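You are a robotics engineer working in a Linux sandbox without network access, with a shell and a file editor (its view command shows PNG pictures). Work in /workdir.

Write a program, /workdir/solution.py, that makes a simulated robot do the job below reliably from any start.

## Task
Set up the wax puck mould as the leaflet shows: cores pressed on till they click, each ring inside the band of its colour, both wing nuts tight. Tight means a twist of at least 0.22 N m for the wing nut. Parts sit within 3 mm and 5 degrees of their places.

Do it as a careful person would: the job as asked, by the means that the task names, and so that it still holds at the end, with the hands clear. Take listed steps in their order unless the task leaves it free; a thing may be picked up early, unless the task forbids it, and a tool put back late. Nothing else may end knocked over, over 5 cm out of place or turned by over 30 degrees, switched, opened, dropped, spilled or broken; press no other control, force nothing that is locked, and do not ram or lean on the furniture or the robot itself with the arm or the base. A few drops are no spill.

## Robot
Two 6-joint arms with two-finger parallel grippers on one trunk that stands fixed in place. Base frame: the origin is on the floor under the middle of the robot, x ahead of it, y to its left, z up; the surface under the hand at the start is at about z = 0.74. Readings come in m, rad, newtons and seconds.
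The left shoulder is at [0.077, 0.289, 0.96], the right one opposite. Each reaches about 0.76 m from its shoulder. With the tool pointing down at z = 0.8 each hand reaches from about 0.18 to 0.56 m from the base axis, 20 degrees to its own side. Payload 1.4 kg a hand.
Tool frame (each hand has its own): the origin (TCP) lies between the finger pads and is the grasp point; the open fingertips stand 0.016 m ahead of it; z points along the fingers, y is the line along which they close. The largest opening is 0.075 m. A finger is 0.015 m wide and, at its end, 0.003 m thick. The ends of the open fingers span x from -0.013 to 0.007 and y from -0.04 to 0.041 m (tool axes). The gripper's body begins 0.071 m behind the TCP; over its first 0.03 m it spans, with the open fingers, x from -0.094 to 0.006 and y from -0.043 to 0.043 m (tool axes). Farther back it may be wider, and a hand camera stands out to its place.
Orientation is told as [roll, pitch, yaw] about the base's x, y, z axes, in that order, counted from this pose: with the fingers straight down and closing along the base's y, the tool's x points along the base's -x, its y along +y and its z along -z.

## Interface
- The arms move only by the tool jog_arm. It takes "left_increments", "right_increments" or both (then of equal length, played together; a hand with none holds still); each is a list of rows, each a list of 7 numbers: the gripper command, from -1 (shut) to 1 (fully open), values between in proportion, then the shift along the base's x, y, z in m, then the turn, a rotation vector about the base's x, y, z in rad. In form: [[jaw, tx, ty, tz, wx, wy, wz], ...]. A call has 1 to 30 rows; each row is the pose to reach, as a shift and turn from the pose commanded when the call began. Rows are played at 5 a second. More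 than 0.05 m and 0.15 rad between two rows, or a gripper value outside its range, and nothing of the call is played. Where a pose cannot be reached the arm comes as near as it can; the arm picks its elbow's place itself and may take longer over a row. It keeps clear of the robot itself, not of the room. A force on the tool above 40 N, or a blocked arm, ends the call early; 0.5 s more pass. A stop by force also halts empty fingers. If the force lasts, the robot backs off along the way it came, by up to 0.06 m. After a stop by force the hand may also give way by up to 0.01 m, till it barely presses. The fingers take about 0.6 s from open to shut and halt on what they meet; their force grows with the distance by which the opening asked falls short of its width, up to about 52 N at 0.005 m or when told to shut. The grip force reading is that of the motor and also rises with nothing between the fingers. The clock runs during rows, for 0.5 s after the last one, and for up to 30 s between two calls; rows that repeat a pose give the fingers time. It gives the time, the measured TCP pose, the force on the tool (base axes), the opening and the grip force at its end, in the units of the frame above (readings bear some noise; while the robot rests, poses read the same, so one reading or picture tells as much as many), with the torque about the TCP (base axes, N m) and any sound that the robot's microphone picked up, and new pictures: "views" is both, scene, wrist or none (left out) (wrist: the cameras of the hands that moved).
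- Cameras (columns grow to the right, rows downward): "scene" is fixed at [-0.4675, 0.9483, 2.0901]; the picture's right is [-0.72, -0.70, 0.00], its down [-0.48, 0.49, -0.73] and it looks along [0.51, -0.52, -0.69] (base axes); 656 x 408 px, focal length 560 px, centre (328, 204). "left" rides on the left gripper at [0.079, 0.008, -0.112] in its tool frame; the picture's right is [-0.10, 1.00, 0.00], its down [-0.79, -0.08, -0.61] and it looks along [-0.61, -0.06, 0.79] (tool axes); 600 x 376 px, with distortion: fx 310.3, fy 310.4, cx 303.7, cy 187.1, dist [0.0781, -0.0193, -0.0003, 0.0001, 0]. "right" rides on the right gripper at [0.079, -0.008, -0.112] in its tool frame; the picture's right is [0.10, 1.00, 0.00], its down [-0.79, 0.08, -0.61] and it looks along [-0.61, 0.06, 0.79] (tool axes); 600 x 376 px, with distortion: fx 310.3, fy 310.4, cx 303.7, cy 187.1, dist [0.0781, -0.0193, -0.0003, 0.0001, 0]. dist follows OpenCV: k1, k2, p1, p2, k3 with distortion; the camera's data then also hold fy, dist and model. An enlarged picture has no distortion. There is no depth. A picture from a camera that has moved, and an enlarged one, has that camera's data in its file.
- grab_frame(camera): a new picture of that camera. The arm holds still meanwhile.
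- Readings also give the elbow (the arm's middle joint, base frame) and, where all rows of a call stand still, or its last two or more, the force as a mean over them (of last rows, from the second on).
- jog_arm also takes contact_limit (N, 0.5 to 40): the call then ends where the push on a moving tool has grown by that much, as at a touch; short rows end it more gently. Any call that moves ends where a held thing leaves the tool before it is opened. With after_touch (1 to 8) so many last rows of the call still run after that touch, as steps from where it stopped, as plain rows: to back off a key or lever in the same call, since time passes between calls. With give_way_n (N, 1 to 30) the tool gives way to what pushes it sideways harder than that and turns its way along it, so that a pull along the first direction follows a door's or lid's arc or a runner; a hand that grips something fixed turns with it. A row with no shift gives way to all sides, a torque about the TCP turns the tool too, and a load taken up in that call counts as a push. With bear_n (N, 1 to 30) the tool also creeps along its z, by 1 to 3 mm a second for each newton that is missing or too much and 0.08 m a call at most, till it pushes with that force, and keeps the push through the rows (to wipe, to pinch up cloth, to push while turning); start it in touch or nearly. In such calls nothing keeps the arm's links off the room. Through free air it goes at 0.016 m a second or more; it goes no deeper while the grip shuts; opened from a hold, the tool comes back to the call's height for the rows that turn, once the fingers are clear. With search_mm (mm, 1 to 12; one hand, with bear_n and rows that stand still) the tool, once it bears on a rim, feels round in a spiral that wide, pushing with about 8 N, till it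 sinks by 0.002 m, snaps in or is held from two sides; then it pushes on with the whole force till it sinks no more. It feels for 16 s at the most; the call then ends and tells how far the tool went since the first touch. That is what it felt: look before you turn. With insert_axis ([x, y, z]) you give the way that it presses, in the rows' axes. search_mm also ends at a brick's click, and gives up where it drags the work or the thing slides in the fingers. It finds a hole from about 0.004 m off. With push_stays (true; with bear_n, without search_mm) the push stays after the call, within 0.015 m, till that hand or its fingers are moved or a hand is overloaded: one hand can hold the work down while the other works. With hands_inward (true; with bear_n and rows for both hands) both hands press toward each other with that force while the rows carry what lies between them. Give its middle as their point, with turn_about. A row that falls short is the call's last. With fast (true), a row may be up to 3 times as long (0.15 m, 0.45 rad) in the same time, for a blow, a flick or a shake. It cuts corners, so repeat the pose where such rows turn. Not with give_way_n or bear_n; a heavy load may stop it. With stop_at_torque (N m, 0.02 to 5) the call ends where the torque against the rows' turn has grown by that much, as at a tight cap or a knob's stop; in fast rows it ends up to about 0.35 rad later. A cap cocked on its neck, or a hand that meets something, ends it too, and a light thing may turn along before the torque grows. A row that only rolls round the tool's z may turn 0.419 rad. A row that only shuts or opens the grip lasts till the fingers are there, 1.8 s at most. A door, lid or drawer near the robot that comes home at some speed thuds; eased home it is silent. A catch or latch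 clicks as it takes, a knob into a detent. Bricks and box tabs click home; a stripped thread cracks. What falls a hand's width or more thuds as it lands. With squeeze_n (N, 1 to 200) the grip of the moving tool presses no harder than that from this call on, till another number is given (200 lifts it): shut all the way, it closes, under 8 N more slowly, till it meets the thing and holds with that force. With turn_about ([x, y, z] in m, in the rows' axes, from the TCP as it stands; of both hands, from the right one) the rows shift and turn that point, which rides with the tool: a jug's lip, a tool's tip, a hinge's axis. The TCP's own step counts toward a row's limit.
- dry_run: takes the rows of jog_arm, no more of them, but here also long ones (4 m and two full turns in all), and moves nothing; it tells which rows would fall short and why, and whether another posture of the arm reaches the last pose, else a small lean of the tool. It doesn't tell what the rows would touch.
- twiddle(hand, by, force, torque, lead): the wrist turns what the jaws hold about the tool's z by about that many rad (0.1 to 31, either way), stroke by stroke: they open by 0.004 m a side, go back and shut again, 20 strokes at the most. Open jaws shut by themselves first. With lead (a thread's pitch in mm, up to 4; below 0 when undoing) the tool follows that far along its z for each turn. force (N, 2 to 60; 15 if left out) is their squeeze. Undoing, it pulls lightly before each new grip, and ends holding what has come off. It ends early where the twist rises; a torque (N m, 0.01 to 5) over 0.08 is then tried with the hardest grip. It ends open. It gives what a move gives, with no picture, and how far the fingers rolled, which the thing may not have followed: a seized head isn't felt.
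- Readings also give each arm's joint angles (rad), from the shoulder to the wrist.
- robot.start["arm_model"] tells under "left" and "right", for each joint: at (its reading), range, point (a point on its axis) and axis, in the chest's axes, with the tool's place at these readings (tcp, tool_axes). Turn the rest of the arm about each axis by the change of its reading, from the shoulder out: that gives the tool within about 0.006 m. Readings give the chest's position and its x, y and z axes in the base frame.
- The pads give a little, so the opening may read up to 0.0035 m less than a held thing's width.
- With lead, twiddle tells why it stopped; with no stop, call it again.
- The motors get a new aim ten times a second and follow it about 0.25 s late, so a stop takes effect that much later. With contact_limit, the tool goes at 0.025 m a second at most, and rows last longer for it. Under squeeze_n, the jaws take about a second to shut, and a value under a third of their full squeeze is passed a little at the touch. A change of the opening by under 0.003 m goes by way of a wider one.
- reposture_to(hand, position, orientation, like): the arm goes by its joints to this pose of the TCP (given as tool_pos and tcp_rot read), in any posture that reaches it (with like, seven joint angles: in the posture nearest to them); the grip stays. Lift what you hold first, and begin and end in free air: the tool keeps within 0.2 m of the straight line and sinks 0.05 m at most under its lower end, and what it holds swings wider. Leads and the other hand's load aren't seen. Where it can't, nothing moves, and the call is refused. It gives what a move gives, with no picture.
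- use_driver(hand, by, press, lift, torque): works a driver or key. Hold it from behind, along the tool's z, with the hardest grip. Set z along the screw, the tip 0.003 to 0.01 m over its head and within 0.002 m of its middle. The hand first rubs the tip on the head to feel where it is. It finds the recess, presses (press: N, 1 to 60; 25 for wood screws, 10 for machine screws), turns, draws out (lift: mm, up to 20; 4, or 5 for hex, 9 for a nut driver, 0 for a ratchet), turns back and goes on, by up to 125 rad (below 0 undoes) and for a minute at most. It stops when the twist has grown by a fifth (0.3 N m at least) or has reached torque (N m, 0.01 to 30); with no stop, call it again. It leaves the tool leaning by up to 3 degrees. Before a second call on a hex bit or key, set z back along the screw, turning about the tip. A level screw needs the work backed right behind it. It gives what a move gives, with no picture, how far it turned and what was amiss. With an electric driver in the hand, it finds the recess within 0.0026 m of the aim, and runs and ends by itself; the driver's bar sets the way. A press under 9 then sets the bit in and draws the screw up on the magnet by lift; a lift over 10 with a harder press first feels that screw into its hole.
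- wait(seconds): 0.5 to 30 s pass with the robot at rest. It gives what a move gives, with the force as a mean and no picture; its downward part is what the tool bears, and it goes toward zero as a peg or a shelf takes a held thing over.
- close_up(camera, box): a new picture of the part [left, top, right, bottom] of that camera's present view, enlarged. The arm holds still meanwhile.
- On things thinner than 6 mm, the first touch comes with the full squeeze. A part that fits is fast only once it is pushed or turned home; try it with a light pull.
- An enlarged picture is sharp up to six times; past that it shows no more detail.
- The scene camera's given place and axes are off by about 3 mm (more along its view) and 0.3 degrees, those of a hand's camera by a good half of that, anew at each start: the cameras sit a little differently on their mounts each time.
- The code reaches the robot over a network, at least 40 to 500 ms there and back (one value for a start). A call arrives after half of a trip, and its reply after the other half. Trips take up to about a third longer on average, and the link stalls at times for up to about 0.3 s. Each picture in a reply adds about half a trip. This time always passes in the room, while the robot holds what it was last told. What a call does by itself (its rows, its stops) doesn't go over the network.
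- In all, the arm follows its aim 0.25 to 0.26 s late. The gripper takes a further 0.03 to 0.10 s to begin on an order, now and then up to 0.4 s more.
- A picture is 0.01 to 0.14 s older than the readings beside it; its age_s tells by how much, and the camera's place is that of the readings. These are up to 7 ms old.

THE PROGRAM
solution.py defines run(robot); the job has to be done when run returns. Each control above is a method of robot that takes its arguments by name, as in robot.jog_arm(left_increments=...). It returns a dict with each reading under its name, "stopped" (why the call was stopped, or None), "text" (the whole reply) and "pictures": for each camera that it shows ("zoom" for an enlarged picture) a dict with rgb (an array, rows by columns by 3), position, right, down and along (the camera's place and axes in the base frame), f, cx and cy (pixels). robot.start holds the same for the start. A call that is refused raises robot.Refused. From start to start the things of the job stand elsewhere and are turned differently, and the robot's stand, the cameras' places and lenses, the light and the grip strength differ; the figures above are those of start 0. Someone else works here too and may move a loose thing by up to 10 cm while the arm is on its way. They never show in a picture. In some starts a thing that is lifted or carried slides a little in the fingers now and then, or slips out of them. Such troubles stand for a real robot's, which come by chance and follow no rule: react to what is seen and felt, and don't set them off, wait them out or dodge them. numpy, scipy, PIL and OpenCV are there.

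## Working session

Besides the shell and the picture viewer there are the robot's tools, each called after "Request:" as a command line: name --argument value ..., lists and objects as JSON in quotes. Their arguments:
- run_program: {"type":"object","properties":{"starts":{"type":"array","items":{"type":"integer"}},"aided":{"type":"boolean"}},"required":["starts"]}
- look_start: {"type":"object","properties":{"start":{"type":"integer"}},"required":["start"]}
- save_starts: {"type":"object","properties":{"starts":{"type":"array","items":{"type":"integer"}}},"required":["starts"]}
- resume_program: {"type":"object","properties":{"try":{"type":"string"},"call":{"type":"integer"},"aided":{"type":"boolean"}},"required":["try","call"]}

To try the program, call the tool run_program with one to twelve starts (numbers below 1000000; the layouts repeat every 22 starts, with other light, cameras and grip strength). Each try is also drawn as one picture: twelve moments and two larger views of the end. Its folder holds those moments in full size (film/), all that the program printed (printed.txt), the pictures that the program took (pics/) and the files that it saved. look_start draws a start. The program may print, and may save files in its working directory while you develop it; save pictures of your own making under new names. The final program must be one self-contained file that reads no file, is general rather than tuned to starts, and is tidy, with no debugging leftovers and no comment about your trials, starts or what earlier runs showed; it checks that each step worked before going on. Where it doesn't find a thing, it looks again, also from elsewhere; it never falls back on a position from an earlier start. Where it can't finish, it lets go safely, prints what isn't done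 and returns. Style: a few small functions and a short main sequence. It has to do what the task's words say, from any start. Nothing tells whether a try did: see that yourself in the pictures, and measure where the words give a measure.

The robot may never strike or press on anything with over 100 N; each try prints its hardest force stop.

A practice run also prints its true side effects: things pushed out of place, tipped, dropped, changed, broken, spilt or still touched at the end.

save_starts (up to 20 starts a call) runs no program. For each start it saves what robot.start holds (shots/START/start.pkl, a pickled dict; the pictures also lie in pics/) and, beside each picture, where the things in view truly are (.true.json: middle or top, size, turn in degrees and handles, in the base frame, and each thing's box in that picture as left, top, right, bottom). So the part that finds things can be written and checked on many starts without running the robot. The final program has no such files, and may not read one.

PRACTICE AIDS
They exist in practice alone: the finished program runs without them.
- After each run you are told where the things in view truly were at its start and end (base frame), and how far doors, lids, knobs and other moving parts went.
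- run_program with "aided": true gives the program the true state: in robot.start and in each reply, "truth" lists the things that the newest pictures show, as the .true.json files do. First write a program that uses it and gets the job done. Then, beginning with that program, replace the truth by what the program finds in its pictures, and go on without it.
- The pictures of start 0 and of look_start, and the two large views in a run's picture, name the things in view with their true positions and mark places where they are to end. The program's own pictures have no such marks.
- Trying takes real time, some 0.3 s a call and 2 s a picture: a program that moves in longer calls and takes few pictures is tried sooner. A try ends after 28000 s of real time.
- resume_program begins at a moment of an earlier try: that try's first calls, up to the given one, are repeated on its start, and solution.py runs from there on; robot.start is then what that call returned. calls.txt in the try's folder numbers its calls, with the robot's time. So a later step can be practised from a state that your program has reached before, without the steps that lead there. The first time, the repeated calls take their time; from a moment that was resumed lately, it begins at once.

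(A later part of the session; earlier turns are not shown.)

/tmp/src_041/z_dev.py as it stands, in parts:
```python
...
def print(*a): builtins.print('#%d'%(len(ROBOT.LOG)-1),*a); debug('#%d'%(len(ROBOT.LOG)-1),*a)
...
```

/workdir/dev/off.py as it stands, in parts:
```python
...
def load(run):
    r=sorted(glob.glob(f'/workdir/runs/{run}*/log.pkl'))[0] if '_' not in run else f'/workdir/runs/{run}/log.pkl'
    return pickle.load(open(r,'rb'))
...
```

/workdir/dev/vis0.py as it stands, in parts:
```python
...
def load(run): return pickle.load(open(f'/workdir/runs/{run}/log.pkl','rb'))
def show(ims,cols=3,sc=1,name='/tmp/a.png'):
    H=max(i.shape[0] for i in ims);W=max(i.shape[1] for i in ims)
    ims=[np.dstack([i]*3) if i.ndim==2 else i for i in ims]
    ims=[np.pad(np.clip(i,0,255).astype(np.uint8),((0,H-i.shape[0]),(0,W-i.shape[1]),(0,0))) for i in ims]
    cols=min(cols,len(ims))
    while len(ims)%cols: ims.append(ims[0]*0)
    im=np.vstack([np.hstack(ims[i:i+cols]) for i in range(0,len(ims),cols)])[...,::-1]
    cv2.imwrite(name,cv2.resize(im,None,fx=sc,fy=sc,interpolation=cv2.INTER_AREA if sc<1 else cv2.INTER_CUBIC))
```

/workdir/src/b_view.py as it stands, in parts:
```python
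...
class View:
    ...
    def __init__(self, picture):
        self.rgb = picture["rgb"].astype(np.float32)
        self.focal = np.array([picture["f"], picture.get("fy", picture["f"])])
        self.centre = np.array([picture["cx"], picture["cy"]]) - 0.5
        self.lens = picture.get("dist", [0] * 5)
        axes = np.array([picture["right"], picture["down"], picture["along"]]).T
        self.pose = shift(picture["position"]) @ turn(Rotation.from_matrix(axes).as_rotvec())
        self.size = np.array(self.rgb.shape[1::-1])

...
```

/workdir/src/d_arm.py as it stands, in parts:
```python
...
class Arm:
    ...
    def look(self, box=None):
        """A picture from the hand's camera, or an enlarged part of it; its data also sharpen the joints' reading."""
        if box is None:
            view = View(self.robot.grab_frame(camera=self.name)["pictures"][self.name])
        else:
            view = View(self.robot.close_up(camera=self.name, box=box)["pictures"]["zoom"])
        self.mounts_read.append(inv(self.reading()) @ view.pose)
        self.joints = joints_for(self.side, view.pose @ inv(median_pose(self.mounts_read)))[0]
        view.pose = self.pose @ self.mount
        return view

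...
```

Request:
run_program --starts '[264,265,266,267,268,269,270,271,272,273,274]'

```text
start 264: the program ran to its end; ended at 1521 s after 771 calls; force stops 0; side effects: none; picture: runs/041_start264/film.png
truly, at the start (base frame, m): mould base middle [0.476, -0.057, 0.773], turned -91.0 degrees; stamp disc middle [0.458, 0.327, 0.762], turned -92.0 degrees; mould ring middle [0.605, 0.344, 0.755], turned 31.0 degrees; stamp disc middle [0.455, 0.261, 0.762], turned -92.0 degrees; mould ring middle [0.269, 0.225, 0.755], turned -76.0 degrees; stamp disc middle [0.452, 0.195, 0.762], turned -92.0 degrees; mould ring middle [0.54, 0.436, 0.755], turned 166.0 degrees; stamp disc middle [0.45, 0.129, 0.762], turned -92.0 degrees; mould ring middle [0.65, 0.049, 0.755], turned -89.0 degrees; clamp plate middle [0.634, -0.339, 0.756], turned 97.0 degrees; thick washer middle [0.502, -0.22, 0.742], turned -83.0 degrees; mould core middle [0.408, -0.289, 0.76], turned -150.0 degrees; mould core middle [0.446, -0.414, 0.76], turned -94.0 degrees; mould core middle [0.634, -0.104, 0.76], turned 15.0 degrees; mould core middle [0.674, -0.124, 0.76], turned 113.0 degrees; wing nut middle [0.325, -0.061, 0.75], turned 6.0 degrees
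truly, at the end (base frame, m): mould base middle [0.476, -0.057, 0.773], turned -91.0 degrees; stamp disc middle [0.435, -0.097, 0.758], turned 176.0 degrees; mould ring middle [0.437, -0.014, 0.769], turned -9.0 degrees; stamp disc middle [0.437, -0.015, 0.758], turned -120.0 degrees; mould ring middle [0.516, -0.017, 0.769], turned -108.0 degrees; stamp disc middle [0.517, -0.017, 0.758], turned -77.0 degrees; mould ring middle [0.435, -0.096, 0.769], turned 104.0 degrees; stamp disc middle [0.515, -0.098, 0.758], turned -105.0 degrees; mould ring middle [0.515, -0.099, 0.769], turned -90.0 degrees; clamp plate middle [0.475, -0.057, 0.801], turned 89.0 degrees; thick washer middle [0.479, 0.042, 0.792], turned -62.0 degrees; thick washer middle [0.475, -0.155, 0.792], turned 147.0 degrees; mould core middle [0.436, -0.097, 0.783], turned -122.0 degrees; mould core middle [0.437, -0.015, 0.783], turned -37.0 degrees; mould core middle [0.516, -0.099, 0.783], turned 10.0 degrees; mould core middle [0.517, -0.017, 0.783], turned 108.0 degrees
Setback: stopped in row 2 (right hand): the held thing left the tool; the commanded pose is now the measured one
The mould is set up.

start 265: the program ran to its end; ended at 1976 s after 975 calls; force stops 0; side effects: none; picture: runs/041_start265/film.png
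truly, at the start (base frame, m): mould base middle [0.571, 0.115, 0.773], turned -159.0 degrees; stamp disc middle [0.513, 0.487, 0.762], turned -90.0 degrees; mould ring middle [0.563, 0.584, 0.755], turned 139.0 degrees; stamp disc middle [0.513, 0.421, 0.762], turned -90.0 degrees; mould ring middle [0.249, 0.335, 0.755], turned 50.0 degrees; stamp disc middle [0.513, 0.355, 0.762], turned -90.0 degrees; mould ring middle [0.646, 0.305, 0.755], turned -120.0 degrees; stamp disc middle [0.513, 0.289, 0.762], turned -90.0 degrees; mould ring middle [0.276, 0.211, 0.755], turned -5.0 degrees; clamp plate middle [0.576, -0.163, 0.756], turned -91.0 degrees; thick washer middle [0.378, -0.228, 0.742], turned -174.0 degrees; thick washer middle [0.386, 0.108, 0.742], turned 94.0 degrees; mould core middle [0.445, -0.146, 0.76], turned -158.0 degrees; mould core middle [0.426, -0.085, 0.76], turned 92.0 degrees; mould core middle [0.356, -0.057, 0.76], turned 37.0 degrees; mould core middle [0.464, -0.277, 0.76], turned -175.0 degrees
truly, at the end (base frame, m): mould base middle [0.571, 0.115, 0.773], turned -159.0 degrees; stamp disc middle [0.595, 0.167, 0.758], turned -81.0 degrees; stamp disc middle [0.623, 0.092, 0.758], turned -175.0 degrees; stamp disc middle [0.547, 0.063, 0.758], turned -174.0 degrees; mould ring middle [0.623, 0.092, 0.769], turned -147.0 degrees; stamp disc middle [0.518, 0.138, 0.758], turned 71.0 degrees; clamp plate middle [0.57, 0.115, 0.801], turned -159.0 degrees; thick washer middle [0.664, 0.15, 0.792], turned -140.0 degrees; mould core middle [0.624, 0.092, 0.783], turned -128.0 degrees; mould core middle [0.596, 0.167, 0.783], turned 124.0 degrees; mould core middle [0.519, 0.138, 0.783], turned 69.0 degrees; mould core middle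 [0.547, 0.063, 0.783], turned -139.0 degrees; wing nut middle [0.48, 0.08, 0.805], turned 36.0 degrees; wing nut middle [0.663, 0.149, 0.805], turned 134.0 degrees; stamp board middle [0.513, 0.388, 0.749], turned -90.0 degrees
Setback: stopped in row 7 (left hand): the held thing left the tool; the commanded pose is now the measured one
Setback: stopped in row 16 (left hand): the held thing left the tool; the commanded pose is now the measured one
Setback: stopped in row 8 (right hand): the held thing left the tool; the commanded pose is now the measured one
The mould is set up.

start 266: the program ran to its end; ended at 1605 s after 774 calls; force stops 0; side effects: none; picture: runs/041_start266/film.png
truly, at the start (base frame, m): mould base middle [0.5, 0.112, 0.773], turned -98.0 degrees; stamp disc middle [0.465, 0.499, 0.762], turned -75.0 degrees; mould ring middle [0.641, 0.351, 0.755], turned -112.0 degrees; stamp disc middle [0.482, 0.435, 0.762], turned -75.0 degrees; mould ring middle [0.272, 0.433, 0.755], turned -155.0 degrees; stamp disc middle [0.499, 0.372, 0.762], turned -75.0 degrees; mould ring middle [0.344, 0.165, 0.755], turned -93.0 degrees; stamp disc middle [0.515, 0.308, 0.762], turned -75.0 degrees; mould ring middle [0.698, 0.478, 0.755], turned -8.0 degrees; clamp plate middle [0.56, -0.22, 0.756], turned -100.0 degrees; thick washer middle [0.339, 0.032, 0.742], turned 105.0 degrees; thick washer middle [0.32, -0.08, 0.742], turned 33.0 degrees; mould core middle [0.28, -0.029, 0.76], turned 110.0 degrees; mould core middle [0.64, 0.035, 0.76], turned 97.0 degrees; mould core middle [0.387, -0.146, 0.76], turned 65.0 degrees; wing nut middle [0.448, -0.058, 0.75], turned -87.0 degrees
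truly, at the end (base frame, m): mould base middle [0.5, 0.112, 0.773], turned -98.0 degrees; stamp disc middle [0.454, 0.077, 0.758], turned -157.0 degrees; mould ring middle [0.465, 0.159, 0.769], turned -136.0 degrees; stamp disc middle [0.545, 0.147, 0.758], turned 175.0 degrees; mould ring middle [0.454, 0.078, 0.769], turned 110.0 degrees; stamp disc middle [0.466, 0.159, 0.758], turned -121.0 degrees; mould ring middle [0.545, 0.147, 0.769], turned -84.0 degrees; stamp disc middle [0.533, 0.066, 0.758], turned -84.0 degrees; mould ring middle [0.533, 0.066, 0.769], turned -54.0 degrees; clamp plate middle [0.5, 0.111, 0.801], turned -98.0 degrees; thick washer middle [0.514, 0.21, 0.792], turned 115.0 degrees; thick washer middle [0.486, 0.016, 0.792], turned 26.0 degrees; mould core middle [0.466, 0.159, 0.783], turned 149.0 degrees; mould core middle [0.534, 0.066, 0.783], turned 101.0 degrees; mould core middle [0.455, 0.077, 0.783], turned 155.0 degrees; mould core middle [0.546, 0.147, 0.783], turned 101.0 degrees
Setback: the wing nut is not where it was
The mould is set up.

start 267: the program ran to its end; ended at 1419 s after 721 calls; force stops 0; side effects: none; picture: runs/041_start267/film.png
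truly, at the start (base frame, m): mould base middle [0.455, -0.094, 0.773], turned -178.0 degrees; stamp disc middle [0.366, 0.294, 0.762], turned -87.0 degrees; mould ring middle [0.533, 0.29, 0.755], turned -118.0 degrees; stamp disc middle [0.369, 0.228, 0.762], turned -87.0 degrees; mould ring middle [0.567, 0.153, 0.755], turned -171.0 degrees; stamp disc middle [0.372, 0.162, 0.762], turned -87.0 degrees; mould ring middle [0.462, 0.383, 0.755], turned -71.0 degrees; stamp disc middle [0.375, 0.096, 0.762], turned -87.0 degrees; mould ring middle [0.709, 0.25, 0.755], turned -117.0 degrees; clamp plate middle [0.681, -0.409, 0.756], turned 176.0 degrees; thick washer middle [0.291, -0.227, 0.742], turned -141.0 degrees; thick washer middle [0.347, -0.367, 0.742], turned -141.0 degrees; mould core middle [0.576, -0.289, 0.76], turned 84.0 degrees; mould core middle [0.449, -0.473, 0.76], turned -128.0 degrees; mould core middle [0.491, -0.499, 0.76], turned -172.0 degrees; mould core middle [0.466, -0.293, 0.76], turned 144.0 degrees
truly, at the end (base frame, m): mould base middle [0.455, -0.094, 0.773], turned -178.0 degrees; stamp disc middle [0.413, -0.055, 0.758], turned -143.0 degrees; mould ring middle [0.414, -0.135, 0.769], turned -172.0 degrees; stamp disc middle [0.495, -0.053, 0.758], turned -63.0 degrees; mould ring middle [0.497, -0.132, 0.769], turned 161.0 degrees; stamp disc middle [0.497, -0.132, 0.758], turned -139.0 degrees; mould ring middle [0.412, -0.054, 0.769], turned -136.0 degrees; stamp disc middle [0.415, -0.135, 0.758], turned -130.0 degrees; mould ring middle [0.494, -0.052, 0.769], turned -149.0 degrees; clamp plate middle [0.454, -0.095, 0.801], turned -178.0 degrees; thick washer middle [0.358, -0.097, 0.792], turned 152.0 degrees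; thick washer middle [0.554, -0.09, 0.792], turned 82.0 degrees; mould core middle [0.495, -0.053, 0.783], turned 113.0 degrees; mould core middle [0.413, -0.055, 0.783], turned -66.0 degrees; mould core middle [0.497, -0.133, 0.783], turned -126.0 degrees; mould core middle [0.415, -0.135, 0.783], turned 169.0 degrees
The mould is set up.

start 268: the program ran to its end; ended at 1460 s after 739 calls; force stops 0; side effects: none; picture: runs/041_start268/film.png
truly, at the start (base frame, m): mould base middle [0.486, -0.201, 0.773], turned -83.0 degrees; stamp disc middle [0.293, 0.189, 0.762], turned -62.0 degrees; mould ring middle [0.645, -0.058, 0.755], turned 35.0 degrees; stamp disc middle [0.324, 0.131, 0.762], turned -62.0 degrees; mould ring middle [0.611, 0.189, 0.755], turned -127.0 degrees; stamp disc middle [0.355, 0.073, 0.762], turned -62.0 degrees; mould ring middle [0.51, 0.047, 0.755], turned -52.0 degrees; stamp disc middle [0.386, 0.015, 0.762], turned -62.0 degrees; mould ring middle [0.328, -0.093, 0.755], turned -45.0 degrees; clamp plate middle [0.596, -0.513, 0.756], turned -8.0 degrees; thick washer middle [0.281, -0.581, 0.742], turned 112.0 degrees; thick washer middle [0.494, -0.37, 0.742], turned 121.0 degrees; mould core middle [0.664, -0.186, 0.76], turned 91.0 degrees; mould core middle [0.278, -0.472, 0.76], turned -14.0 degrees; mould core middle [0.363, -0.574, 0.76], turned -98.0 degrees; wing nut middle [0.356, -0.191, 0.75], turned 93.0 degrees
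truly, at the end (base frame, m): mould base middle [0.486, -0.201, 0.773], turned -83.0 degrees; stamp disc middle [0.441, -0.165, 0.758], turned -117.0 degrees; mould ring middle [0.441, -0.165, 0.769], turned 54.0 degrees; stamp disc middle [0.521, -0.156, 0.758], turned -155.0 degrees; mould ring middle [0.52, -0.156, 0.769], turned -153.0 degrees; stamp disc middle [0.53, -0.238, 0.758], turned -126.0 degrees; mould ring middle [0.451, -0.247, 0.769], turned -75.0 degrees; stamp disc middle [0.451, -0.247, 0.758], turned -147.0 degrees; mould ring middle [0.53, -0.238, 0.769], turned -67.0 degrees; clamp plate middle [0.485, -0.203, 0.801], turned 97.0 degrees; thick washer middle [0.475, -0.103, 0.792], turned 20.0 degrees; thick washer middle [0.497, -0.298, 0.792], turned 101.0 degrees; mould core middle [0.521, -0.156, 0.783], turned 99.0 degrees; mould core middle [0.442, -0.165, 0.783], turned 29.0 degrees; mould core middle [0.451, -0.247, 0.783], turned 8.0 degrees; mould core middle [0.531, -0.237, 0.783], turned -46.0 degrees
Setback: the teal ring is not where it was
The mould is set up.

start 269: the program ran to its end; ended at 1758 s after 899 calls; force stops 0; side effects: none; picture: runs/041_start269/film.png
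truly, at the start (base frame, m): mould base middle [0.545, 0.0, 0.773], turned -90.0 degrees; stamp disc middle [0.508, 0.398, 0.762], turned -80.0 degrees; mould ring middle [0.675, 0.292, 0.755], turned 28.0 degrees; stamp disc middle [0.52, 0.333, 0.762], turned -80.0 degrees; mould ring middle [0.694, 0.028, 0.755], turned 116.0 degrees; stamp disc middle [0.532, 0.268, 0.762], turned -80.0 degrees; mould ring middle [0.389, -0.025, 0.755], turned 59.0 degrees; stamp disc middle [0.544, 0.203, 0.762], turned -80.0 degrees; mould ring middle [0.372, 0.207, 0.755], turned 135.0 degrees; clamp plate middle [0.682, -0.293, 0.756], turned -92.0 degrees; thick washer middle [0.307, -0.035, 0.742], turned -172.0 degrees; thick washer middle [0.244, -0.169, 0.742], turned 151.0 degrees; mould core middle [0.517, -0.413, 0.76], turned 31.0 degrees; mould core middle [0.334, -0.248, 0.76], turned -14.0 degrees; mould core middle [0.564, -0.436, 0.76], turned 93.0 degrees; mould core middle [0.495, -0.29, 0.76], turned -48.0 degrees
truly, at the end (base frame, m): mould base middle [0.545, 0.0, 0.773], turned -90.0 degrees; stamp disc middle [0.585, -0.041, 0.758], turned -66.0 degrees; mould ring middle [0.584, -0.04, 0.769], turned -4.0 degrees; stamp disc middle [0.584, 0.041, 0.758], turned -116.0 degrees; mould ring middle [0.506, -0.041, 0.769], turned 74.0 degrees; stamp disc middle [0.504, 0.041, 0.758], turned -34.0 degrees; mould ring middle [0.584, 0.042, 0.769], turned 74.0 degrees; stamp disc middle [0.505, -0.041, 0.758], turned -46.0 degrees; mould ring middle [0.504, 0.042, 0.769], turned 126.0 degrees; clamp plate middle [0.544, -0.001, 0.801], turned -90.0 degrees; thick washer middle [0.546, -0.098, 0.792], turned 14.0 degrees; thick washer middle [0.546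, 0.099, 0.792], turned 90.0 degrees; mould core middle [0.585, -0.041, 0.783], turned 73.0 degrees; mould core middle [0.585, 0.041, 0.783], turned 22.0 degrees; mould core middle [0.505, 0.041, 0.783], turned 140.0 degrees; mould core middle [0.505, -0.041, 0.783], turned -19.0 degrees
Setback: the wing nut is not where it was
Setback: stopped in row 5 (left hand): the arm was blocked (hand on something outside); the commanded pose is now the measured one
Setback: the teal ring is not in the hand
The mould is set up.

start 270: the program ran to its end; ended at 1404 s after 667 calls; force stops 0; side effects: none; picture: runs/041_start270/film.png
truly, at the start (base frame, m): mould base middle [0.559, -0.103, 0.773], turned 83.0 degrees; stamp disc middle [0.46, 0.289, 0.762], turned -90.0 degrees; mould ring middle [0.536, 0.447, 0.755], turned -159.0 degrees; stamp disc middle [0.46, 0.223, 0.762], turned -90.0 degrees; mould ring middle [0.271, -0.037, 0.755], turned 101.0 degrees; stamp disc middle [0.46, 0.157, 0.762], turned -90.0 degrees; mould ring middle [0.557, 0.129, 0.755], turned 145.0 degrees; stamp disc middle [0.46, 0.091, 0.762], turned -90.0 degrees; mould ring middle [0.618, 0.316, 0.755], turned -39.0 degrees; clamp plate middle [0.58, -0.442, 0.756], turned -1.0 degrees; thick washer middle [0.359, -0.151, 0.742], turned -8.0 degrees; thick washer middle [0.417, -0.481, 0.742], turned 115.0 degrees; mould core middle [0.438, -0.251, 0.76], turned 178.0 degrees; mould core middle [0.471, -0.26, 0.76], turned -178.0 degrees; mould core middle [0.32, -0.315, 0.76], turned 146.0 degrees; mould core middle [0.342, -0.359, 0.76], turned -117.0 degrees
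truly, at the end (base frame, m): mould base middle [0.559, -0.103, 0.773], turned 83.0 degrees; stamp disc middle [0.514, -0.139, 0.758], turned -82.0 degrees; mould ring middle [0.593, -0.149, 0.769], turned 112.0 degrees; stamp disc middle [0.524, -0.057, 0.758], turned -113.0 degrees; stamp disc middle [0.604, -0.067, 0.758], turned -117.0 degrees; mould ring middle [0.514, -0.138, 0.769], turned 113.0 degrees; stamp disc middle [0.594, -0.149, 0.758], turned -115.0 degrees; mould ring middle [0.524, -0.057, 0.769], turned -81.0 degrees; clamp plate middle [0.558, -0.104, 0.801], turned 83.0 degrees; thick washer middle [0.547, -0.201, 0.792], turned -26.0 degrees; thick washer middle [0.832, -0.585, 0.742], turned 77.0 degrees; mould core middle [0.604, -0.067, 0.783], turned -151.0 degrees; mould core middle [0.594, -0.149, 0.783], turned -168.0 degrees; mould core middle [0.525, -0.057, 0.783], turned -113.0 degrees; mould core middle [0.515, -0.139, 0.783], turned -81.0 degrees; wing nut middle [0.396, -0.088, 0.75], turned 143.0 degrees
Setback: the washer is not in the hand
Setback: the washer is not in the hand
Setback: no loose washer is in sight
Setback: a part or its place is out of reach
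Setback: a part or its place is out of reach
Setback: no loose washer is in sight
Setback: a part or its place is out of reach
Setback: a part or its place is out of reach
Setback: no loose washer is in sight
Not done: 1 x washer not fitted, 2 x wing nut not fitted, 2 x wing nut not tight

start 271: the program ran to its end; ended at 1341 s after 693 calls; force stops 0; side effects: none; picture: runs/041_start271/film.png
truly, at the start (base frame, m): mould base middle [0.38, -0.09, 0.773], turned -175.0 degrees; stamp disc middle [0.485, 0.306, 0.762], turned -98.0 degrees; mould ring middle [0.625, 0.171, 0.755], turned -155.0 degrees; stamp disc middle [0.476, 0.241, 0.762], turned -98.0 degrees; mould ring middle [0.584, 0.053, 0.755], turned -135.0 degrees; stamp disc middle [0.467, 0.176, 0.762], turned -98.0 degrees; mould ring middle [0.26, 0.15, 0.755], turned -171.0 degrees; stamp disc middle [0.459, 0.11, 0.762], turned -98.0 degrees; mould ring middle [0.364, 0.118, 0.755], turned -37.0 degrees; clamp plate middle [0.562, -0.324, 0.756], turned -161.0 degrees; thick washer middle [0.579, -0.126, 0.742], turned -110.0 degrees; thick washer middle [0.324, -0.266, 0.742], turned -85.0 degrees; mould core middle [0.534, -0.019, 0.76], turned 39.0 degrees; mould core middle [0.553, -0.063, 0.76], turned 0.0 degrees; mould core middle [0.639, -0.14, 0.76], turned 34.0 degrees; mould core middle [0.382, -0.297, 0.76], turned -78.0 degrees
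truly, at the end (base frame, m): mould base middle [0.38, -0.09, 0.773], turned -175.0 degrees; stamp disc middle [0.335, -0.054, 0.758], turned -103.0 degrees; mould ring middle [0.342, -0.133, 0.769], turned 166.0 degrees; stamp disc middle [0.342, -0.134, 0.758], turned -79.0 degrees; mould ring middle [0.334, -0.054, 0.769], turned -159.0 degrees; stamp disc middle [0.416, -0.046, 0.758], turned -126.0 degrees; stamp disc middle [0.424, -0.127, 0.758], turned -123.0 degrees; mould ring middle [0.416, -0.046, 0.769], turned -50.0 degrees; clamp plate middle [0.378, -0.091, 0.801], turned -175.0 degrees; thick washer middle [0.478, -0.082, 0.792], turned -81.0 degrees; thick washer middle [0.282, -0.099, 0.792], turned 106.0 degrees; mould core middle [0.417, -0.047, 0.783], turned 47.0 degrees; mould core middle [0.335, -0.054, 0.783], turned 20.0 degrees; mould core middle [0.424, -0.127, 0.783], turned 49.0 degrees; mould core middle [0.342, -0.134, 0.783], turned -43.0 degrees; wing nut middle [0.477, -0.082, 0.805], turned 154.0 degrees
The mould is set up.

start 272: the program ran to its end; ended at 1465 s after 711 calls; force stops 0; side effects: none; picture: runs/041_start272/film.png
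truly, at the start (base frame, m): mould base middle [0.52, 0.048, 0.773], turned -92.0 degrees; stamp disc middle [0.343, 0.415, 0.762], turned -70.0 degrees; mould ring middle [0.669, 0.259, 0.755], turned 37.0 degrees; stamp disc middle [0.366, 0.353, 0.762], turned -70.0 degrees; mould ring middle [0.542, 0.451, 0.755], turned -59.0 degrees; stamp disc middle [0.389, 0.291, 0.762], turned -70.0 degrees; mould ring middle [0.358, 0.121, 0.755], turned 160.0 degrees; stamp disc middle [0.412, 0.23, 0.762], turned -70.0 degrees; mould ring middle [0.66, 0.013, 0.755], turned -31.0 degrees; clamp plate middle [0.684, -0.318, 0.756], turned -75.0 degrees; thick washer middle [0.393, -0.025, 0.742], turned 24.0 degrees; thick washer middle [0.468, -0.379, 0.742], turned -64.0 degrees; mould core middle [0.453, -0.135, 0.76], turned 18.0 degrees; mould core middle [0.372, -0.121, 0.76], turned 20.0 degrees; mould core middle [0.593, -0.106, 0.76], turned -102.0 degrees; mould core middle [0.609, -0.153, 0.76], turned -112.0 degrees
truly, at the end (base frame, m): mould base middle [0.52, 0.048, 0.773], turned -92.0 degrees; stamp disc middle [0.478, 0.009, 0.758], turned 179.0 degrees; mould ring middle [0.481, 0.091, 0.769], turned 18.0 degrees; stamp disc middle [0.481, 0.091, 0.758], turned 159.0 degrees; mould ring middle [0.561, 0.088, 0.769], turned -115.0 degrees; stamp disc middle [0.561, 0.088, 0.758], turned -50.0 degrees; mould ring middle [0.478, 0.009, 0.769], turned 150.0 degrees; stamp disc middle [0.558, 0.005, 0.758], turned -80.0 degrees; mould ring middle [0.558, 0.005, 0.769], turned -6.0 degrees; clamp plate middle [0.519, 0.047, 0.801], turned -92.0 degrees; thick washer middle [0.523, 0.146, 0.792], turned -50.0 degrees; thick washer middle [0.517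, -0.049, 0.792], turned 32.0 degrees; mould core middle [0.479, 0.009, 0.783], turned 32.0 degrees; mould core middle [0.562, 0.088, 0.783], turned 49.0 degrees; mould core middle [0.482, 0.091, 0.783], turned -81.0 degrees; mould core middle [0.559, 0.006, 0.783], turned -95.0 degrees
The mould is set up.

start 273: the program ran to its end; ended at 1501 s after 685 calls; force stops 0; side effects: none; picture: runs/041_start273/film.png
truly, at the start (base frame, m): mould base middle [0.434, -0.182, 0.773], turned 7.0 degrees; stamp disc middle [0.461, 0.162, 0.762], turned -93.0 degrees; mould ring middle [0.549, 0.21, 0.755], turned 84.0 degrees; stamp disc middle [0.457, 0.097, 0.762], turned -93.0 degrees; mould ring middle [0.361, 0.259, 0.755], turned -135.0 degrees; stamp disc middle [0.453, 0.031, 0.762], turned -93.0 degrees; mould ring middle [0.639, 0.067, 0.755], turned -97.0 degrees; stamp disc middle [0.449, -0.035, 0.762], turned -93.0 degrees; mould ring middle [0.62, -0.085, 0.755], turned 44.0 degrees; clamp plate middle [0.628, -0.554, 0.756], turned 27.0 degrees; thick washer middle [0.63, -0.238, 0.742], turned 46.0 degrees; thick washer middle [0.398, -0.521, 0.742], turned -149.0 degrees; mould core middle [0.697, -0.246, 0.76], turned 47.0 degrees; mould core middle [0.265, -0.331, 0.76], turned -174.0 degrees; mould core middle [0.491, -0.406, 0.76], turned 105.0 degrees; mould core middle [0.611, -0.3, 0.76], turned -173.0 degrees
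truly, at the end (base frame, m): mould base middle [0.434, -0.182, 0.773], turned 7.0 degrees; stamp disc middle [0.388, -0.147, 0.758], turned -81.0 degrees; mould ring middle [0.469, -0.137, 0.769], turned 49.0 degrees; stamp disc middle [0.479, -0.217, 0.758], turned -122.0 degrees; mould ring middle [0.479, -0.217, 0.769], turned 177.0 degrees; stamp disc middle [0.469, -0.137, 0.758], turned -138.0 degrees; mould ring middle [0.389, -0.147, 0.769], turned -132.0 degrees; stamp disc middle [0.398, -0.227, 0.758], turned -116.0 degrees; mould ring middle [0.397, -0.227, 0.769], turned 34.0 degrees; clamp plate middle [0.433, -0.182, 0.801], turned 6.0 degrees; thick washer middle [0.532, -0.171, 0.792], turned -76.0 degrees; mould core middle [0.398, -0.227, 0.783], turned 83.0 degrees; mould core middle [0.389, -0.147, 0.783], turned -99.0 degrees; mould core middle [0.47, -0.137, 0.783], turned 145.0 degrees; mould core middle [0.48, -0.217, 0.783], turned -160.0 degrees; wing nut middle [0.531, -0.17, 0.805], turned -168.0 degrees
The mould is set up.

start 274: the program ran to its end; ended at 1611 s after 751 calls; force stops 0; side effects: none; picture: runs/041_start274/film.png
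truly, at the start (base frame, m): mould base middle [0.434, -0.129, 0.773], turned 172.0 degrees; stamp disc middle [0.409, 0.235, 0.762], turned -111.0 degrees; mould ring middle [0.446, 0.375, 0.755], turned -153.0 degrees; stamp disc middle [0.385, 0.174, 0.762], turned -111.0 degrees; mould ring middle [0.524, 0.272, 0.755], turned 14.0 degrees; stamp disc middle [0.361, 0.112, 0.762], turned -111.0 degrees; mould ring middle [0.669, -0.086, 0.755], turned -30.0 degrees; stamp disc middle [0.337, 0.051, 0.762], turned -111.0 degrees; mould ring middle [0.653, 0.176, 0.755], turned 108.0 degrees; clamp plate middle [0.602, -0.348, 0.756], turned -90.0 degrees; thick washer middle [0.595, -0.076, 0.742], turned -129.0 degrees; thick washer middle [0.341, -0.308, 0.742], turned -68.0 degrees; mould core middle [0.587, -0.131, 0.76], turned -7.0 degrees; mould core middle [0.381, -0.278, 0.76], turned -155.0 degrees; mould core middle [0.565, -0.536, 0.76], turned -124.0 degrees; mould core middle [0.412, -0.401, 0.76], turned 24.0 degrees
truly, at the end (base frame, m): mould base middle [0.434, -0.129, 0.773], turned 172.0 degrees; stamp disc middle [0.399, -0.083, 0.758], turned -163.0 degrees; mould ring middle [0.387, -0.162, 0.769], turned 145.0 degrees; stamp disc middle [0.48, -0.095, 0.758], turned -136.0 degrees; mould ring middle [0.398, -0.083, 0.769], turned -42.0 degrees; stamp disc middle [0.469, -0.175, 0.758], turned -146.0 degrees; mould ring middle [0.468, -0.175, 0.769], turned -59.0 degrees; stamp disc middle [0.387, -0.163, 0.758], turned -160.0 degrees; mould ring middle [0.479, -0.095, 0.769], turned 74.0 degrees; clamp plate middle [0.434, -0.129, 0.801], turned -8.0 degrees; thick washer middle [0.337, -0.114, 0.792], turned 115.0 degrees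; mould core middle [0.469, -0.175, 0.783], turned 21.0 degrees; mould core middle [0.388, -0.163, 0.783], turned -134.0 degrees; mould core middle [0.48, -0.095, 0.783], turned -75.0 degrees; mould core middle [0.399, -0.084, 0.783], turned 72.0 degrees; wing nut middle [0.531, -0.143, 0.805], turned 17.0 degrees
The mould is set up.
```

```bash
cd /workdir/runs/041_start270; ls | head; ls pics | wc -l; head -3 calls.txt | cut -c1-300; sed -n 385,470p calls.txt | cut -c1-150
```

```text
calls.txt
film
film.png
pics
printed.txt
solution.py
588
1 3.2 s jog_arm
2 6.9 s jog_arm
3 12.3 s jog_arm
385 804.1 s jog_arm
386 805.8 s jog_arm
387 807.3 s jog_arm
388 809.1 s jog_arm
389 809.5 s close_up
390 810.0 s close_up
391 811.9 s jog_arm
392 813.3 s jog_arm
393 814.8 s jog_arm
394 816.7 s jog_arm
395 817.0 s close_up
396 817.5 s close_up
397 819.5 s jog_arm
398 821.3 s jog_arm
399 821.7 s close_up
400 822.2 s close_up
401 824.1 s jog_arm
402 826.0 s jog_arm
403 826.3 s close_up
404 826.9 s close_up
405 829.6 s jog_arm
406 831.0 s jog_arm
407 834.9 s jog_arm
408 839.3 s jog_arm
409 839.7 s close_up
410 840.2 s close_up
411 842.4 s jog_arm
412 842.7 s close_up
413 843.2 s close_up
414 845.7 s jog_arm
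415 846.1 s close_up
416 846.5 s close_up
417 849.4 s jog_arm
418 849.7 s close_up
419 850.2 s close_up
420 853.6 s jog_arm
421 858.1 s jog_arm
422 858.4 s close_up
423 858.9 s close_up
424 861.1 s jog_arm
425 861.5 s close_up
426 862.0 s close_up
427 864.4 s jog_arm
428 864.8 s close_up
429 865.3 s close_up
430 868.1 s jog_arm
431 868.5 s close_up
432 869.0 s close_up
433 872.4 s jog_arm
434 887.7 s jog_arm
435 888.0 s close_up
436 890.1 s jog_arm
437 891.7 s jog_arm
438 893.6 s jog_arm
439 893.9 s close_up
440 895.8 s jog_arm
441 897.3 s jog_arm
442 898.8 s jog_arm
443 900.6 s jog_arm
444 901.0 s close_up
445 902.9 s jog_arm
446 904.3 s jog_arm
447 905.8 s jog_arm
448 907.6 s jog_arm
449 908.0 s close_up
450 909.9 s jog_arm
451 911.8 s jog_arm
452 912.1 s close_up
453 915.0 s jog_arm
454 916.4 s jog_arm
455 920.2 s jog_arm
456 923.9 s jog_arm
457 924.3 s close_up
458 924.8 s close_up
459 927.0 s jog_arm
460 927.4 s close_up
461 927.8 s close_up
462 930.3 s jog_arm
463 930.6 s close_up
464 931.1 s close_up
465 934.0 s jog_arm
466 934.3 s close_up
467 934.9 s close_up
468 938.3 s jog_arm
469 941.8 s jog_arm
470 942.2 s close_up
```

View /workdir/runs/041_start270/film.png

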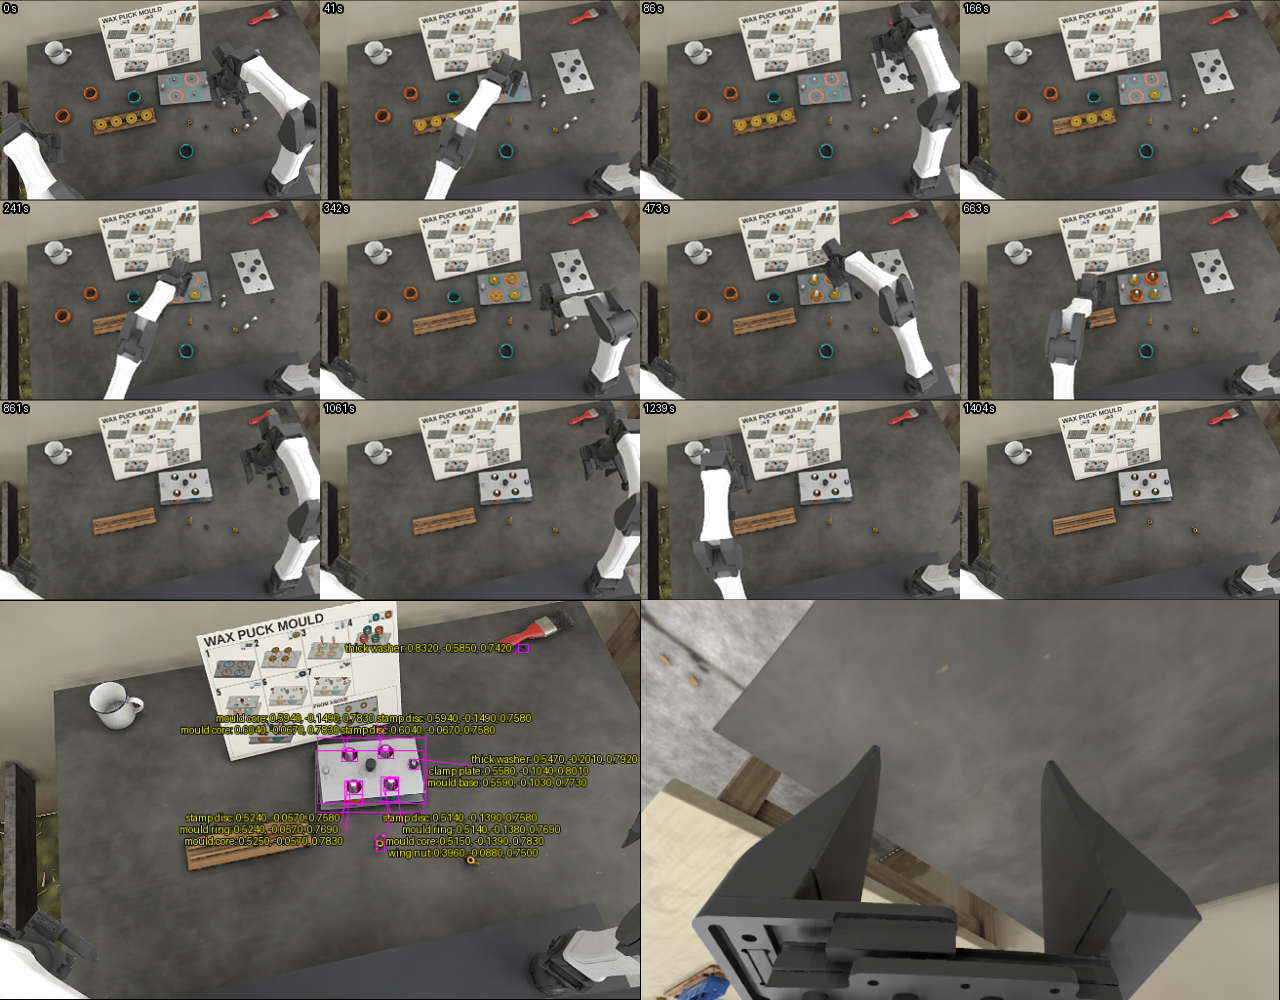

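```bash
cd /workdir/runs/041_start270; ls pics | grep png | head -8; cat > /workdir/dev/fp.py <<'E'
# fp.py run cols scale call,call,...   pictures of a final (no log) run by call number
import sys,glob,cv2,numpy as np,json
d='/workdir/runs/'+sys.argv[1]
calls=[int(l.split()[0]) for l in open(d+'/calls.txt') if l.split()[-1] in('close_up','grab_frame')]
fs=sorted(f for f in glob.glob(d+'/pics/*.png') if '/000_' not in f)
print(len(calls),len(fs))
m=dict(zip(calls,fs)); ims=[]
ks=sys.argv[4]
ks=[k for k in calls if int(ks.split('-')[0])<=k<=int(ks.split('-')[1])] if '-' in ks else list(map(int,ks.split(',')))
s=float(sys.argv[3]); c=int(sys.argv[2])
for k in ks:
    im=cv2.resize(cv2.imread(m[k]),(int(600*s),int(376*s))); j=json.load(open(m[k][:-4]+'.json'))
    print(k,np.round(j['position'],4),np.round(j['along'],2))
    cv2.putText(im,str(k),(3,14),0,.5,(0,255,255)); ims.append(im)
while len(ims)%c: ims.append(ims[0]*0)
cv2.imwrite('/tmp/a.png',np.vstack([np.hstack(ims[i:i+c]) for i in range(0,len(ims),c)]))
E
python3 /workdir/dev/fp.py 041_start270 4 0.6 378,383,384,389,390,395,396,399,400,403,404,435,439,444,449,452 || sed -n 365,386p calls.txt
```

```text
000_left.png
000_right.png
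000_scene.png
006_right.png
008_right.png
011_right.png
013_right.png
016_right.png
291 291
365 763.5 s jog_arm
366 763.9 s grab_frame
367 766.2 s jog_arm
368 768.3 s jog_arm
369 769.8 s jog_arm
370 770.1 s grab_frame
371 771.7 s jog_arm
372 772.1 s grab_frame
373 775.0 s jog_arm
374 779.5 s jog_arm
375 779.8 s grab_frame
376 782.3 s jog_arm
377 787.3 s jog_arm
378 790.5 s jog_arm
379 792.2 s jog_arm
380 793.7 s jog_arm
381 796.1 s jog_arm
382 796.5 s grab_frame
383 801.5 s jog_arm
384 801.9 s close_up
385 804.1 s jog_arm
386 805.8 s jog_armTraceback (most recent call last):
  File "/workdir/dev/fp.py", line 12, in <module>
    im=cv2.resize(cv2.imread(m[k]),(int(600*s),int(376*s))); j=json.load(open(m[k][:-4]+'.json'))
                             ~^^^
KeyError: 378
```

```bash
python3 /workdir/dev/fp.py 041_start270 4 0.6 384,389,390,395,396,399,400,403,404,435,439,444,449,452
```

```text
291 291
384 [ 0.2968 -0.4274  0.8388] [ 0.88 -0.39 -0.29]
389 [ 0.2935 -0.4236  0.8021] [ 0.87 -0.39 -0.31]
390 [ 0.2935 -0.4236  0.8021] [ 0.87 -0.39 -0.31]
395 [ 0.2909 -0.4231  0.8033] [ 0.87 -0.39 -0.31]
396 [ 0.2909 -0.4231  0.8033] [ 0.87 -0.39 -0.31]
399 [ 0.2917 -0.4227  0.8025] [ 0.87 -0.39 -0.31]
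400 [ 0.2917 -0.4227  0.8025] [ 0.87 -0.39 -0.31]
403 [ 0.2924 -0.4221  0.8023] [ 0.87 -0.39 -0.31]
404 [ 0.2923 -0.4221  0.8023] [ 0.87 -0.39 -0.31]
435 [ 0.3616 -0.4565  0.8356] [ 0.91 -0.3  -0.29]
439 [ 0.3578 -0.452   0.802 ] [ 0.9  -0.31 -0.3 ]
444 [ 0.3552 -0.4521  0.8029] [ 0.9  -0.3  -0.31]
449 [ 0.3564 -0.4508  0.8034] [ 0.9  -0.3  -0.31]
452 [ 0.3566 -0.4517  0.8046] [ 0.9  -0.3  -0.31]
```

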